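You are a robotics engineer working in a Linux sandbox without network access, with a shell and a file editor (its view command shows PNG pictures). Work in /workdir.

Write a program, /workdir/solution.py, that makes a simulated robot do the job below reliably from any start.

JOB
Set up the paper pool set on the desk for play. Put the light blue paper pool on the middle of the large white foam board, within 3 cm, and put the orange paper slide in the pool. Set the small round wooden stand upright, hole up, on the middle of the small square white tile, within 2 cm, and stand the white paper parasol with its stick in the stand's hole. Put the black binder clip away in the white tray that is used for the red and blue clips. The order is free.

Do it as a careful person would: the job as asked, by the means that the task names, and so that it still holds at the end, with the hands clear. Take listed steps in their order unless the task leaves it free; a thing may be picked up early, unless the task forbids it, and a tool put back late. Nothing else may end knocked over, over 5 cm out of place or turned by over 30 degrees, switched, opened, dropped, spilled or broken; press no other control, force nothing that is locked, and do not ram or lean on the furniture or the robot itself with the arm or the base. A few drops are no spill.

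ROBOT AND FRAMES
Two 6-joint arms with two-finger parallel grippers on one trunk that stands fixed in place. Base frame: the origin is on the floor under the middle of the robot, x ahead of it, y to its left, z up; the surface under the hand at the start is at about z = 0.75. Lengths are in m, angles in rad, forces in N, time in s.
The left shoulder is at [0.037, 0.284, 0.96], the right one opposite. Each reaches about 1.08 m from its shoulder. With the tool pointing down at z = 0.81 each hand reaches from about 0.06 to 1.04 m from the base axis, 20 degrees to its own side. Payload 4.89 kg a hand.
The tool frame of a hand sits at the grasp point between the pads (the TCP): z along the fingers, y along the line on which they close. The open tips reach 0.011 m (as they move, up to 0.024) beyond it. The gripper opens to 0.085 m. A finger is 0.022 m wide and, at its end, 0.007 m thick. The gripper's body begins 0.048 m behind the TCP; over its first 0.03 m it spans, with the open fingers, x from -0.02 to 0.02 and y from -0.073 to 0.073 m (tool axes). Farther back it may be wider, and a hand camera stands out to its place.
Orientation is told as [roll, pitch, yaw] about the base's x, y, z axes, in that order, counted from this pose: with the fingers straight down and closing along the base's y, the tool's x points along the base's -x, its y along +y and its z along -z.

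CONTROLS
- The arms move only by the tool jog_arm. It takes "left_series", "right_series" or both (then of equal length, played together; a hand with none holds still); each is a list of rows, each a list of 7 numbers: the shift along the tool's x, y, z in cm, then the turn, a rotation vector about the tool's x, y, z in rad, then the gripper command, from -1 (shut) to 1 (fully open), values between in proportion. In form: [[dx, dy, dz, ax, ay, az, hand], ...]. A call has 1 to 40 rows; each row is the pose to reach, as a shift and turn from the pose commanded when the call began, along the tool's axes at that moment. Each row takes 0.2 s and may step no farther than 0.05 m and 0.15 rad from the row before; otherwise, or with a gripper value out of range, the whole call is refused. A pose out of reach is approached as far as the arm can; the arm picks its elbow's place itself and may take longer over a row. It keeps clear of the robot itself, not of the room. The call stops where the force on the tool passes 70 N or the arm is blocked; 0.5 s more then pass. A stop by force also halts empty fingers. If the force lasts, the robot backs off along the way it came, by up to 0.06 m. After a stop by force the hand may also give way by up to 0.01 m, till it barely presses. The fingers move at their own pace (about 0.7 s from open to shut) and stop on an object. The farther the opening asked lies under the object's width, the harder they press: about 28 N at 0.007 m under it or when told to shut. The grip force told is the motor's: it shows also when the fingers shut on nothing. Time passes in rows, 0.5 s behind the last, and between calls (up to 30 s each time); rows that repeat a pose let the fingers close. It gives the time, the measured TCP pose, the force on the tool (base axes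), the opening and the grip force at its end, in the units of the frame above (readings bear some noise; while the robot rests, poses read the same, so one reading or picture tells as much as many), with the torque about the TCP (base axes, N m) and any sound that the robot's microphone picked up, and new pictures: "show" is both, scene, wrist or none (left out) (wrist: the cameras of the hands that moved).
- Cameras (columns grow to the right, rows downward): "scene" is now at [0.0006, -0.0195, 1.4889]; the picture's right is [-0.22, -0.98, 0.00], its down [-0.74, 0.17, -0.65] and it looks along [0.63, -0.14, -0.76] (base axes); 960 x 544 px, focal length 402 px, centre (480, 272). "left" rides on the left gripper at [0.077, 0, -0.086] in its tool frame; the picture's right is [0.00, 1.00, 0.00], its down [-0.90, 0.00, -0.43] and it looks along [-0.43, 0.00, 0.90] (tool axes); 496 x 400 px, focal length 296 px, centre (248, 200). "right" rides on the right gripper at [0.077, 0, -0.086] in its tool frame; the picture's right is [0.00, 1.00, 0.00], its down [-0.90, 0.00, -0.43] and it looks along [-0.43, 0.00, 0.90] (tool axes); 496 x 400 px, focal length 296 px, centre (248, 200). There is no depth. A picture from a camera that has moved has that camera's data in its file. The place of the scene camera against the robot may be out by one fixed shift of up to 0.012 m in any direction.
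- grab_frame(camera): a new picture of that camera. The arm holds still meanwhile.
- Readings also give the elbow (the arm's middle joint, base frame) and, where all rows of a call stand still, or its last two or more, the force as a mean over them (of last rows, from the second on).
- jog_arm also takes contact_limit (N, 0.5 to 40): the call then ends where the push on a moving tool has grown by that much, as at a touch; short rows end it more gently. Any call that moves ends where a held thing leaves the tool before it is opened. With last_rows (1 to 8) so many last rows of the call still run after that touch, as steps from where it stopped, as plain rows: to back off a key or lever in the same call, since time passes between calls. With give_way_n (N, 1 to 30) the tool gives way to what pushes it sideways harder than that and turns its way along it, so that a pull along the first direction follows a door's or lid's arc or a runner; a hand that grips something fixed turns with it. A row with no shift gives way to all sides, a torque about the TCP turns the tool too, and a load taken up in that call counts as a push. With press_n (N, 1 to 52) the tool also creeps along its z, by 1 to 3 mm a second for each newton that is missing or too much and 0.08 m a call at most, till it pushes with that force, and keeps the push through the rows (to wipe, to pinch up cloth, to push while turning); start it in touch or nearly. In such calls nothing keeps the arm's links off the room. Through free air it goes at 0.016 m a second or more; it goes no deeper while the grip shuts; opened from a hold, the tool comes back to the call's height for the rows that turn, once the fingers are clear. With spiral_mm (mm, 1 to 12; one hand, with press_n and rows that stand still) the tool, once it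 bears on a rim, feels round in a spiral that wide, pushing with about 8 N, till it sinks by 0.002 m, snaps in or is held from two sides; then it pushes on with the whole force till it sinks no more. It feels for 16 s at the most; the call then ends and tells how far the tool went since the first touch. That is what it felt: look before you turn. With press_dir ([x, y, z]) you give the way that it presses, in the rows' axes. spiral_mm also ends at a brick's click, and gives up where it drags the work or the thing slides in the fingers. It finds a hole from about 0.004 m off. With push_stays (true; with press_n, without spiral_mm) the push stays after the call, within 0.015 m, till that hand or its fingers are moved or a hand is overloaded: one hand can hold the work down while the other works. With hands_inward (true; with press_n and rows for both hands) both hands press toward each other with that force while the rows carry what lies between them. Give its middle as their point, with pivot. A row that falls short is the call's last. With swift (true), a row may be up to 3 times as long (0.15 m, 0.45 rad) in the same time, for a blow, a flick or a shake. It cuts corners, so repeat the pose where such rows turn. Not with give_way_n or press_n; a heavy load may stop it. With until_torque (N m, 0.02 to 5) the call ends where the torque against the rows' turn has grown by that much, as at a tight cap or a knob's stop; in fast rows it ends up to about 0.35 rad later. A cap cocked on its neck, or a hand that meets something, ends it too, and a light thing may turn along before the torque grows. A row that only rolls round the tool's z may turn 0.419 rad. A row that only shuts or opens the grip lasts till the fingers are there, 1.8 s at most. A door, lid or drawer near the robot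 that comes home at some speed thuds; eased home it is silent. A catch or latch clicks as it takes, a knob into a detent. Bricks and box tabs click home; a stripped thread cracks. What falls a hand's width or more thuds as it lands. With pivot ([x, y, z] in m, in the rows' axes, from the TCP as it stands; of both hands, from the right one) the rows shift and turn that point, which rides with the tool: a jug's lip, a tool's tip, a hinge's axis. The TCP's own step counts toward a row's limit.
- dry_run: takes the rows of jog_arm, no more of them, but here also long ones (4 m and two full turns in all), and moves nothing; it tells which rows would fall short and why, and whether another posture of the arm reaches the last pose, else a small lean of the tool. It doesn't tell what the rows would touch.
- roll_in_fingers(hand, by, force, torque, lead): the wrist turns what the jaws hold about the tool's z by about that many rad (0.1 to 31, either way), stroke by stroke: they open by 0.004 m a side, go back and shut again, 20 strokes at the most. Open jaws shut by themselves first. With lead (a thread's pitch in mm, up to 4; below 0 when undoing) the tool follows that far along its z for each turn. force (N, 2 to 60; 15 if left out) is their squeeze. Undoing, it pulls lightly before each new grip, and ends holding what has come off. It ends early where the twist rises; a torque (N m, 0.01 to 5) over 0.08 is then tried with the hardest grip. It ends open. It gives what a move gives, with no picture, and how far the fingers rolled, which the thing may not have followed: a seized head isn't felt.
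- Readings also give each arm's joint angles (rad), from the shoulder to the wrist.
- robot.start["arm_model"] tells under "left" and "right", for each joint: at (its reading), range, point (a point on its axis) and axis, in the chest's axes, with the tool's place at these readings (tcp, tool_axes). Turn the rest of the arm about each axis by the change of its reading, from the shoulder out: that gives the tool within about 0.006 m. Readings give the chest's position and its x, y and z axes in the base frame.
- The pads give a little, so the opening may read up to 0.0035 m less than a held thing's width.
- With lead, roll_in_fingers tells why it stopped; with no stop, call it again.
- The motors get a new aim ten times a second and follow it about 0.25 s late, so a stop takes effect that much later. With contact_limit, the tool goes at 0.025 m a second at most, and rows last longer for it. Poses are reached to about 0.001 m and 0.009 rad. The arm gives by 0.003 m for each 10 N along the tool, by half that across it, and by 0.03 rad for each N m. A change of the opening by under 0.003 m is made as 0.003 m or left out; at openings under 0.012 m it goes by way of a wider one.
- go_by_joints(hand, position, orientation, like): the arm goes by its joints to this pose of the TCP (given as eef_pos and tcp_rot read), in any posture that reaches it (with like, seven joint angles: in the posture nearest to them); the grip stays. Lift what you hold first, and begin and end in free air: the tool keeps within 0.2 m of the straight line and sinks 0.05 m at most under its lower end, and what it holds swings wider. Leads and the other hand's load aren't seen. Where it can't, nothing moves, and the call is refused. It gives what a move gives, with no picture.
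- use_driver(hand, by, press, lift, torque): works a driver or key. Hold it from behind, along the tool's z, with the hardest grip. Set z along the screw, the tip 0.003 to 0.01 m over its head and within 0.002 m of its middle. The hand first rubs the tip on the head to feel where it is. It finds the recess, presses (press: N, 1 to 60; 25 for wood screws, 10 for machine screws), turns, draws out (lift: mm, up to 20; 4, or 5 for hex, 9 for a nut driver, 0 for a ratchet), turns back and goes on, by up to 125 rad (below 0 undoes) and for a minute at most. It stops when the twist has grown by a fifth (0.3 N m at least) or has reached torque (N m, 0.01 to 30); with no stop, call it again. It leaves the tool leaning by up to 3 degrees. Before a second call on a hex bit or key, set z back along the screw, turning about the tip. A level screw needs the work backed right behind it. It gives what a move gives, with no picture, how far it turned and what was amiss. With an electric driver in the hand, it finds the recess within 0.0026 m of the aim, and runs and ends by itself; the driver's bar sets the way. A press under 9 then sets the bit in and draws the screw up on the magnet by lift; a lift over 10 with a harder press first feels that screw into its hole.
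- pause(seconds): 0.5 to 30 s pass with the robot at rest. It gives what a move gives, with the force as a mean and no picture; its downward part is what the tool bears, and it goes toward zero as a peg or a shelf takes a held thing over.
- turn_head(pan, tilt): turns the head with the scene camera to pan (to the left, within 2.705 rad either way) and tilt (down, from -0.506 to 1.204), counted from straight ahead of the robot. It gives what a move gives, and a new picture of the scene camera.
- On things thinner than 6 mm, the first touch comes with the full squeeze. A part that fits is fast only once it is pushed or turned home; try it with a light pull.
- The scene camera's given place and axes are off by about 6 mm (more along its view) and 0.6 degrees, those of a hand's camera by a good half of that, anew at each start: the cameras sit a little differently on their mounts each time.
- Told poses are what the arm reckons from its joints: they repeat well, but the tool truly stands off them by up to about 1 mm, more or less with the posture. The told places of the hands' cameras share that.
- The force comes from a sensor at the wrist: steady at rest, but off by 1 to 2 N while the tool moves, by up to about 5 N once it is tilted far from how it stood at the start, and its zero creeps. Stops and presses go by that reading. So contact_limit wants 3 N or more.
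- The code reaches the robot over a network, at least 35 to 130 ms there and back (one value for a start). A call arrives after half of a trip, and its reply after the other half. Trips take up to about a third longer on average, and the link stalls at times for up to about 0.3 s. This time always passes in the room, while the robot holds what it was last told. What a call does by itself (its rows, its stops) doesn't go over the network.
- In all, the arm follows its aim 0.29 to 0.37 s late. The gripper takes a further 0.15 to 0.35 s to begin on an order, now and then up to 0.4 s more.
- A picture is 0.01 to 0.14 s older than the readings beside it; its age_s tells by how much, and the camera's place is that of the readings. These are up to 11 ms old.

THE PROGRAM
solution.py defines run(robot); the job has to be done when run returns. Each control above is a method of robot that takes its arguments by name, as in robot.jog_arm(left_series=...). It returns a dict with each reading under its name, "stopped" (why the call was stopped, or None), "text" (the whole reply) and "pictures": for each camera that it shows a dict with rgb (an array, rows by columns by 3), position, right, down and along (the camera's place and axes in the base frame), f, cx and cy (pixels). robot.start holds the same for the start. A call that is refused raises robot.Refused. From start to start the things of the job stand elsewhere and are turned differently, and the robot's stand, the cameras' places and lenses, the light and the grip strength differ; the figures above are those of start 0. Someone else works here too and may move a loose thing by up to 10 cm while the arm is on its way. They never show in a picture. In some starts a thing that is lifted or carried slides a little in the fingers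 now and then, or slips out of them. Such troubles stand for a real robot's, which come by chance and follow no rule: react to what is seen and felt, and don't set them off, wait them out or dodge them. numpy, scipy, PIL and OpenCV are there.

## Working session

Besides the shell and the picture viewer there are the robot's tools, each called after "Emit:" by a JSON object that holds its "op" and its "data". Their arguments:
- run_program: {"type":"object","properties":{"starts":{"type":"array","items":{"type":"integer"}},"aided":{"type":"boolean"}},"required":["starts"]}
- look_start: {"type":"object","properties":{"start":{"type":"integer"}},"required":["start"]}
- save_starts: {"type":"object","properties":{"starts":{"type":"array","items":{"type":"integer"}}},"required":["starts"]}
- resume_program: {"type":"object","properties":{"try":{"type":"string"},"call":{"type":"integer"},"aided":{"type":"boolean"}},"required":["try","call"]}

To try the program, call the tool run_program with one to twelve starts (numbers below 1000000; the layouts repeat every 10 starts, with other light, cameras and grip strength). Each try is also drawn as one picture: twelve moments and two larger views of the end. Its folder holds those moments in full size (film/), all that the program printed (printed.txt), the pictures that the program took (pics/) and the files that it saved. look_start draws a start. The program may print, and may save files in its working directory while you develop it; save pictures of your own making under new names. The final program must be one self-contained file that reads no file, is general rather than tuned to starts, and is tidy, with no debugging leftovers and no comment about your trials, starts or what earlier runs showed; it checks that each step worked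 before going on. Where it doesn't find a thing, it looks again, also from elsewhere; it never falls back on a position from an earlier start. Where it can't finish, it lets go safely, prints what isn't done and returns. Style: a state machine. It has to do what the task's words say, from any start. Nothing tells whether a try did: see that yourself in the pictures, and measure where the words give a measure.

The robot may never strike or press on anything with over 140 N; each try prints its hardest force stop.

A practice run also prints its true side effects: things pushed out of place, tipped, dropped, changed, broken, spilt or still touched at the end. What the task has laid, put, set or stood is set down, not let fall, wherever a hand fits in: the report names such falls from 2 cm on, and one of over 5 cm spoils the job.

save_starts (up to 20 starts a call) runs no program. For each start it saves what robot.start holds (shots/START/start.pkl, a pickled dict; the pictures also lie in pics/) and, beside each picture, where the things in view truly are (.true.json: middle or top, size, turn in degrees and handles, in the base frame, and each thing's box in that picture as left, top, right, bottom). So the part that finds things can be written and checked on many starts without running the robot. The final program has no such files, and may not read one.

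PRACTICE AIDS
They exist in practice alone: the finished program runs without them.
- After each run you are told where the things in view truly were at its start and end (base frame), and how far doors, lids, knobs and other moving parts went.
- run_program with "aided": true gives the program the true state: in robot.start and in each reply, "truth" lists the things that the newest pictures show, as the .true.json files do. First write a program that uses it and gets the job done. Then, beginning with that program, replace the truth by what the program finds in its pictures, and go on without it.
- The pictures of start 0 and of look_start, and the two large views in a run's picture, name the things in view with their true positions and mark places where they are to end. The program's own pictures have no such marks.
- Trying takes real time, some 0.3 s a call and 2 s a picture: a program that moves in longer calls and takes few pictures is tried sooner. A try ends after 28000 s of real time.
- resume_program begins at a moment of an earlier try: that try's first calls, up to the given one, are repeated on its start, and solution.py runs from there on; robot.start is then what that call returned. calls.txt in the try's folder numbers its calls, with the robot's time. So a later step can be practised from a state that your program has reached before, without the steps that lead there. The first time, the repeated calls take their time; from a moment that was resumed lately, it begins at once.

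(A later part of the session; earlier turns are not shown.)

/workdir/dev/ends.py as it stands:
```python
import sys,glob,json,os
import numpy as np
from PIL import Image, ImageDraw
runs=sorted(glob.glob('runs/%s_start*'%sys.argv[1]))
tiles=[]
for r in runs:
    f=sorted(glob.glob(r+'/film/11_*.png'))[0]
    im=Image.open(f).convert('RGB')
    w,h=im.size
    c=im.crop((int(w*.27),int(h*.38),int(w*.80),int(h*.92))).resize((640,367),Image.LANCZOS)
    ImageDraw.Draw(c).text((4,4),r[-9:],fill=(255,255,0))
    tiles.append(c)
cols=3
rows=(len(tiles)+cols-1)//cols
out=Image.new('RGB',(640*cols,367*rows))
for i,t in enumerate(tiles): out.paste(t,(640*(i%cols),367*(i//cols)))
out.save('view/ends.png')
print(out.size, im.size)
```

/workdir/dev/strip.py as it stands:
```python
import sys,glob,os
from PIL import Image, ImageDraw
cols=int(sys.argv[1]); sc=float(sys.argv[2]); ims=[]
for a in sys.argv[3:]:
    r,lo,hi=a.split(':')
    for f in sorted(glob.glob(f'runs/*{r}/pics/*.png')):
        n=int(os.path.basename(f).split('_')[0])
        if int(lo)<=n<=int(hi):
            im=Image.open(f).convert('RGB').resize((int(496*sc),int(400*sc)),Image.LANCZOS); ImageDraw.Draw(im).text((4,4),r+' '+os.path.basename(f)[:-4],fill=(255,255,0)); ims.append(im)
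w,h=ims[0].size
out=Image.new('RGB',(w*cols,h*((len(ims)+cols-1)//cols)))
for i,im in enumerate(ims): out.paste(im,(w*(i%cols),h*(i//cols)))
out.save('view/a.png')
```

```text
truly, at the start (base frame, m): clip tray middle [0.464, -0.14, 0.761], turned -76.0 degrees; paper pool middle [0.812, 0.278, 0.767], turned 92.0 degrees; foam base board top [0.53, 0.15, 0.755], turned -90.0 degrees; paper slide middle [0.756, 0.063, 0.761], its own corners [[0.7, 0.108, 0.758], [0.685, 0.073, 0.758], [0.794, 0.032, 0.75], [0.805, 0.057, 0.75]], 75% lying open; wooden parasol stand middle [0.651, -0.16, 0.763], turned 92.0 degrees; drip tile middle [0.594, -0.254, 0.753], turned -172.0 degrees; paper parasol middle [0.862, -0.126, 0.774], turned -75.0 degrees; parasol stand hole top [0.651, -0.16, 0.754], turned 92.0 degrees; foam base board middle [0.53, 0.15, 0.752], turned -90.0 degrees; blue binder clip upper wire middle [0.471, -0.171, 0.77], turned to -0.0 degrees (shut 0.0, open 160.0); black binder clip upper wire middle [0.752, -0.212, 0.766], turned to -0.0 degrees (shut 0.0, open 160.0); blue binder clip jaw middle [0.472, -0.162, 0.762], turned to -0.0 degrees (shut 0.0, open 38.0); paper swim ring middle [0.685, -0.315, 0.75], its own corners [[0.674, -0.304, 0.75], [0.674, -0.326, 0.75], [0.696, -0.326, 0.75], [0.696, -0.304, 0.75]], 100% lying open; black binder clip jaw middle [0.744, -0.21, 0.758], turned to -0.0 degrees (shut 0.0, open 38.0); binder clip middle [0.472, -0.164, 0.762], turned -97.0 degrees; blue binder clip lower wire middle [0.47, -0.176, 0.755], turned to -0.0 degrees (shut 0.0, open 160.0)
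truly, at the end (base frame, m): binder clip middle [0.462, -0.127, 0.762], turned -62.0 degrees; clip tray middle [0.464, -0.14, 0.761], turned -76.0 degrees; paper pool middle [0.534, 0.15, 0.772], turned 90.0 degrees; foam base board top [0.53, 0.149, 0.755], turned -90.0 degrees; paper slide middle [0.549, 0.143, 0.767], its own corners [[0.569, 0.212, 0.764], [0.53, 0.212, 0.764], [0.534, 0.096, 0.756], [0.562, 0.096, 0.756]], 71% lying open; wooden parasol stand middle [0.594, -0.251, 0.769], turned 92.0 degrees; drip tile middle [0.594, -0.254, 0.753], turned -172.0 degrees; paper parasol middle [0.592, -0.249, 0.817], turned -47.0 degrees; parasol stand hole top [0.594, -0.251, 0.76], turned 92.0 degrees; craft paper sheet middle [0.765, 0.655, 0.75], its own corners [[0.658, 0.725, 0.751], [0.663, 0.577, 0.75], [0.873, 0.585, 0.75], [0.867, 0.732, 0.75]], 100% lying open; paper swim ring middle [0.68, -0.385, 0.75], its own corners [[0.669, -0.374, 0.75], [0.669, -0.396, 0.75], [0.691, -0.396, 0.75], [0.691, -0.375, 0.75]], 100% lying open; craft paper sheet middle [0.762, 0.485, 0.75], its own corners [[0.661, 0.564, 0.75], [0.653, 0.416, 0.75], [0.863, 0.405, 0.75], [0.871, 0.553, 0.75]], 100% lying open
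truly, parts that move: blue binder clip upper wire turns from 0 (shut) to 160 (open) degrees: -0 at the start, -0 to -0 on the way, -0 at the end; black binder clip upper wire turns from 0 (shut) to 160 (open) degrees: -0 at the start, -0 to -0 on the way, -0 at the end; blue binder clip jaw turns from 0 (shut) to 38 (open) degrees: -0 at the start, -0 to -0 on the way, -0 at the end; black binder clip jaw turns from 0 (shut) to 38 (open) degrees: -0 at the start, -0 to -0 on the way, -0 at the end; blue binder clip lower wire turns from 0 (shut) to 160 (open) degrees: -0 at the start, -0 to -0 on the way, -0 at the end; red binder clip jaw turns from 0 (shut) to 38 (open) degrees: -0 at the start, -0 to -0 on the way, -0 at the end; red binder clip upper wire turns from 0 (shut) to 160 (open) degrees: -0 at the start, -0 to -0 on the way, -0 at the end; red binder clip lower wire turns from 0 (shut) to 160 (open) degrees: -0 at the start, -0 to -0 on the way, -0 at the end
done: put the pool on the middle of the board
done: put the slide in the pool
done: put the black clip in the tray
done: set the stand upright on the middle of the tile
done: stand the parasol in the stand's hole

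start 10139: the program ran to its end; ended at 301 s after 142 calls; force stops 0; side effects: none; picture: runs/022_start10139/film.png
truly, at the start (base frame, m): binder clip middle [0.705, -0.159, 0.758], turned -16.0 degrees; clip tray middle [0.561, -0.379, 0.761], turned -92.0 degrees; paper pool middle [0.834, 0.179, 0.767], turned 141.0 degrees; foam base board top [0.58, 0.05, 0.755], turned -90.0 degrees; paper slide middle [0.806, -0.037, 0.761], its own corners [[0.75, 0.008, 0.758], [0.735, -0.027, 0.758], [0.844, -0.068, 0.75], [0.855, -0.043, 0.75]], 75% lying open; wooden parasol stand middle [0.755, -0.307, 0.763], turned 37.0 degrees; drip tile middle [0.65, -0.231, 0.753], turned -14.0 degrees; paper parasol middle [0.912, -0.226, 0.774], turned -75.0 degrees; parasol stand hole top [0.755, -0.307, 0.754], turned 37.0 degrees; red binder clip upper wire middle [0.563, -0.331, 0.77], turned to -0.0 degrees (shut 0.0, open 160.0); blue binder clip upper wire middle [0.559, -0.41, 0.77], turned to -0.0 degrees (shut 0.0, open 160.0); blue binder clip jaw middle [0.562, -0.402, 0.762], turned to -0.0 degrees (shut 0.0, open 38.0); red binder clip jaw middle [0.561, -0.322, 0.762], turned to -0.0 degrees (shut 0.0, open 38.0); binder clip middle [0.562, -0.324, 0.762], turned -78.0 degrees; binder clip middle [0.562, -0.404, 0.762], turned -113.0 degrees; red binder clip lower wire middle [0.564, -0.336, 0.755], turned to -0.0 degrees (shut 0.0, open 160.0)
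truly, at the end (base frame, m): binder clip middle [0.562, -0.368, 0.762], turned -91.0 degrees; clip tray middle [0.561, -0.379, 0.761], turned -92.0 degrees; paper pool middle [0.585, 0.052, 0.772], turned 90.0 degrees; foam base board top [0.58, 0.05, 0.755], turned -90.0 degrees; paper slide middle [0.568, 0.046, 0.767], its own corners [[0.585, 0.115, 0.764], [0.547, 0.114, 0.764], [0.555, -0.002, 0.756], [0.583, -0.001, 0.756]], 71% lying open; wooden parasol stand middle [0.649, -0.233, 0.769], turned 37.0 degrees; drip tile middle [0.65, -0.231, 0.753], turned -14.0 degrees; paper parasol middle [0.647, -0.239, 0.817], turned -36.0 degrees; parasol stand hole top [0.649, -0.233, 0.76], turned 37.0 degrees; blue binder clip upper wire middle [0.558, -0.412, 0.77], turned to -0.0 degrees (shut 0.0, open 160.0); blue binder clip lower wire middle [0.556, -0.417, 0.755], turned to -0.0 degrees (shut 0.0, open 160.0); binder clip middle [0.561, -0.406, 0.762], turned -111.0 degrees; blue binder clip jaw middle [0.561, -0.404, 0.762], turned to -0.0 degrees (shut 0.0, open 38.0); black binder clip upper wire middle [0.562, -0.374, 0.77], turned to -0.0 degrees (shut 0.0, open 160.0); black binder clip jaw middle [0.562, -0.365, 0.762], turned to -0.0 degrees (shut 0.0, open 38.0); red binder clip upper wire middle [0.563, -0.331, 0.77], turned to -0.0 degrees (shut 0.0, open 160.0)
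truly, parts that move: red binder clip upper wire turns from 0 (shut) to 160 (open) degrees: -0 at the start, -0 to -0 on the way, -0 at the end; blue binder clip upper wire turns from 0 (shut) to 160 (open) degrees: -0 at the start, -0 to -0 on the way, -0 at the end; blue binder clip jaw turns from 0 (shut) to 38 (open) degrees: -0 at the start, -0 to -0 on the way, -0 at the end; red binder clip jaw turns from 0 (shut) to 38 (open) degrees: -0 at the start, -0 to -0 on the way, -0 at the end; red binder clip lower wire turns from 0 (shut) to 160 (open) degrees: -0 at the start, -0 to -0 on the way, -0 at the end; black binder clip upper wire turns from 0 (shut) to 160 (open) degrees: -0 at the start, -0 to -0 on the way, -0 at the end; black binder clip jaw turns from 0 (shut) to 38 (open) degrees: -0 at the start, -0 to -0 on the way, -0 at the end; black binder clip lower wire turns from 0 (shut) to 160 (open) degrees: -0 at the start, -0 to -0 on the way, -0 at the end
done: put the pool on the middle of the board
done: put the slide in the pool
done: put the black clip in the tray
done: set the stand upright on the middle of the tile
done: stand the parasol in the stand's hole
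```

```bash
cd /workdir && sed -i 's/int(h\*.38)/int(h*.27)/; s/int(h\*.92)/int(h*.81)/; s/(640,367)/(480,275)/; s/640\*/480*/g; s/367\*/275*/g; s/cols=3/cols=4/' dev/ends.py && python dev/ends.py 022 && for s in 9230 9785 9896 9452; do echo "== $s"; ls runs/022_start$s/pics | grep png | sed 's/.png//; s/_left/L/; s/_right/R/' | tr '\n' ' ' | cut -c 20-260; done; cmp solution.py runs/022_start9230/solution.py && echo same
```

```text
(1920, 825) (640, 400)
== 9230
 004R 007R 011L 014L 015L 018L 020L 023L 025L 031L 039L 041L 043L 046L 048L 051L 057L 065L 069R 071R 074R 076R 078R 085R 092R 094R 096R 099R 101R 107R 109R 112R 114R 117R 119R 121R 127R 133R 134R 137R 140R 142R 145R 154L 157L 159L 161L 164L 
== 9785
 004R 007R 011L 014L 016L 019L 021L 024L 026L 032L 040L 042L 044L 047L 049L 052L 058L 066L 068L 071L 075R 078R 080R 086R 094R 096R 098R 101R 103R 109R 111R 114R 116R 119R 121R 123R 125R 131R 138R 139R 141R 145R 147R 149R 159L 161L 164L 167L 
== 9896
 004R 007R 011L 014L 016L 019L 021L 024L 030L 032L 035L 038L 040L 043L 045L 051L 059L 061L 064L 066L 069L 071L 078L 085L 089R 091R 094R 096R 098R 104R 111R 114R 116R 118R 120R 123R 128R 135R 136R 139R 142R 145R 147R 156L 159L 161L 163L 167L 
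== 9452
 004R 007R 011L 014L 015L 018L 020L 023L 025L 035L 037L 040L 043L 045L 048L 050L 057L 065L 067L 069L 072L 074L 076L 083L 090L 094R 097R 099R 101R 104R 110R 118R 122L 124L 126L 128L 131L 136L 143L 144L 148R 152R 154R 156R 165L 168L 171L 173L 
same
```

View /workdir/view/ends.png

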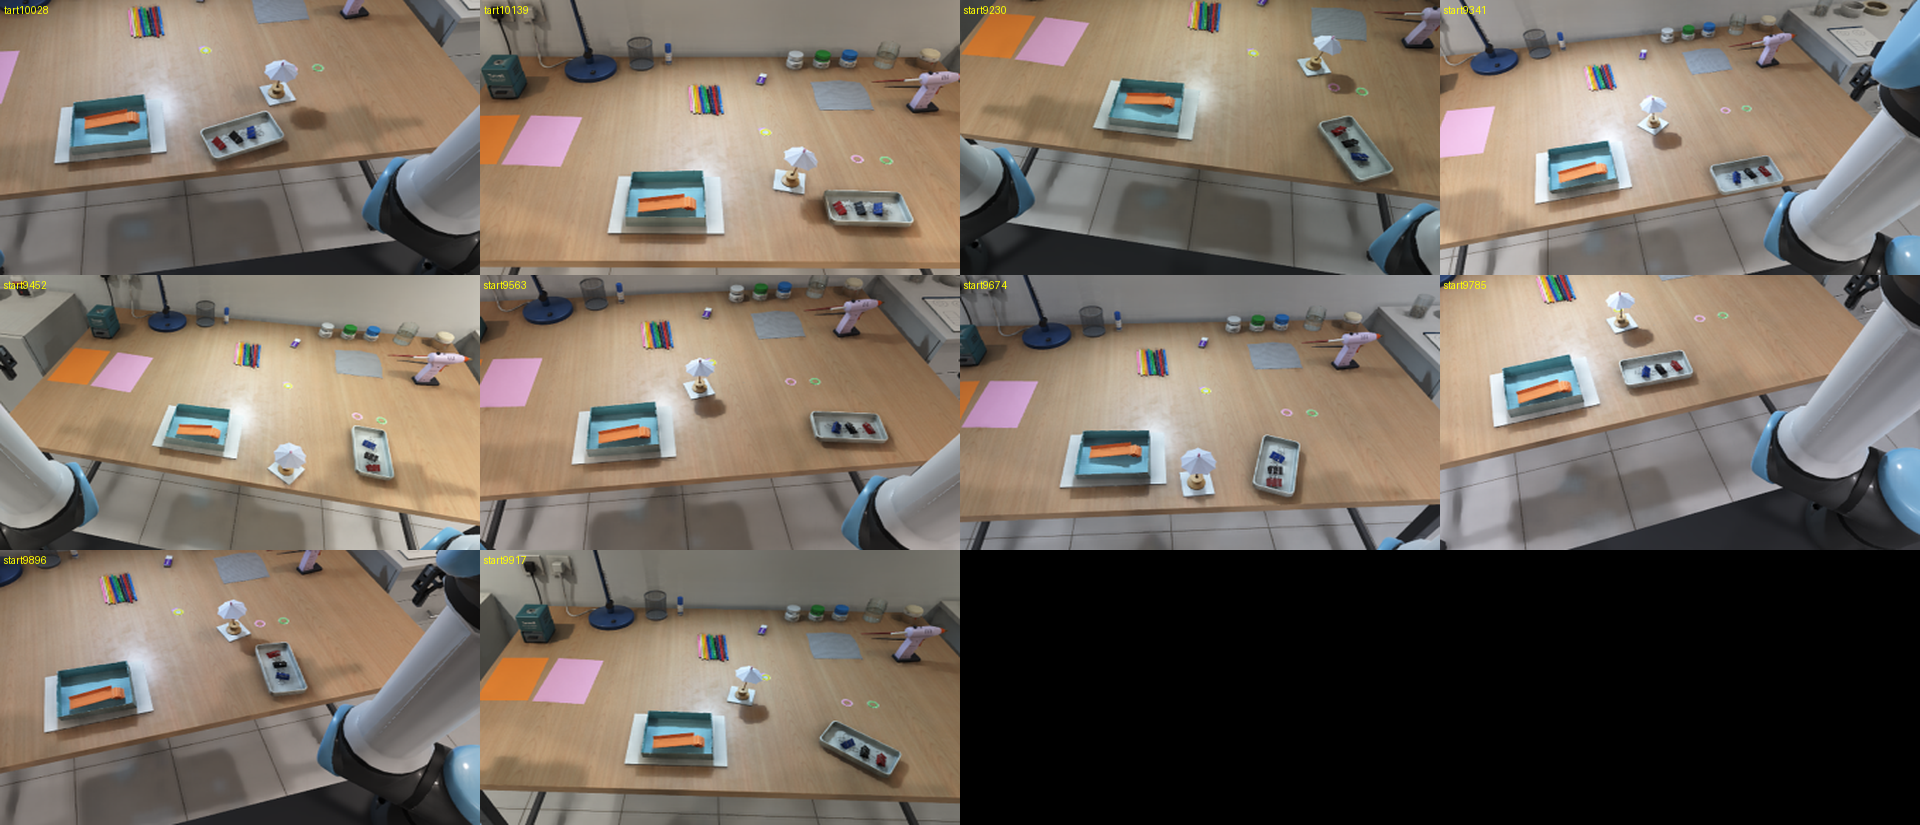

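```bash
cd /workdir && python dev/strip.py 5 0.5 022_start9230:96:101 022_start9230:114:114 022_start9785:98:103 022_start9785:116:116 022_start9896:19:24 022_start9896:38:38 022_start9452:25:37
```

```text
(no output)
```

View /workdir/view/a.png

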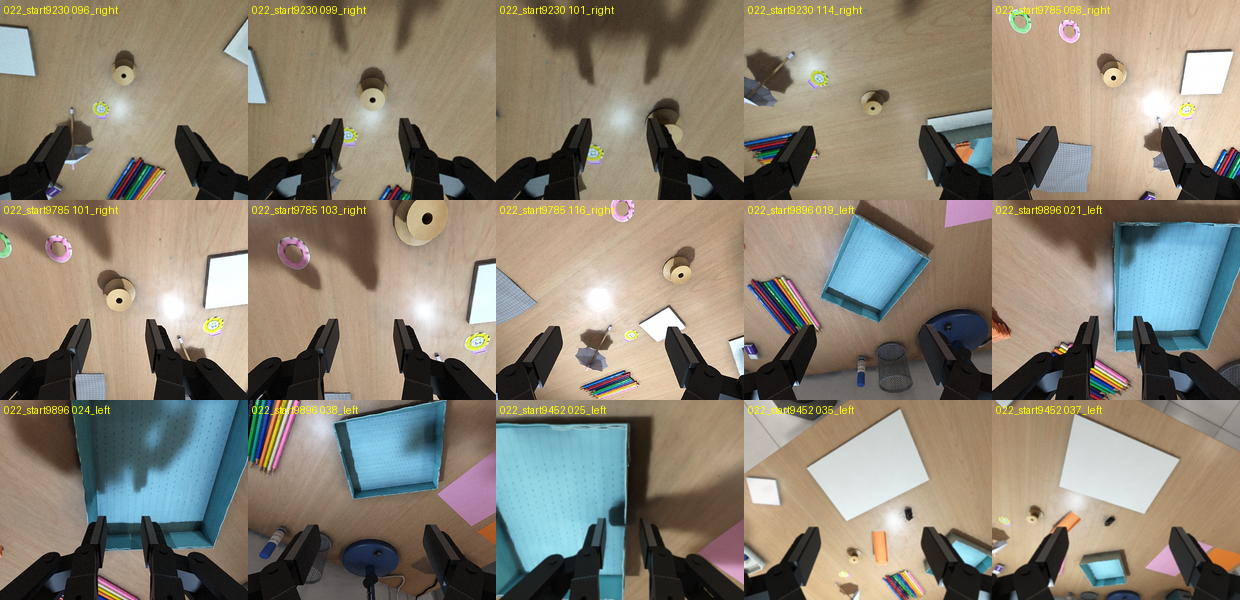

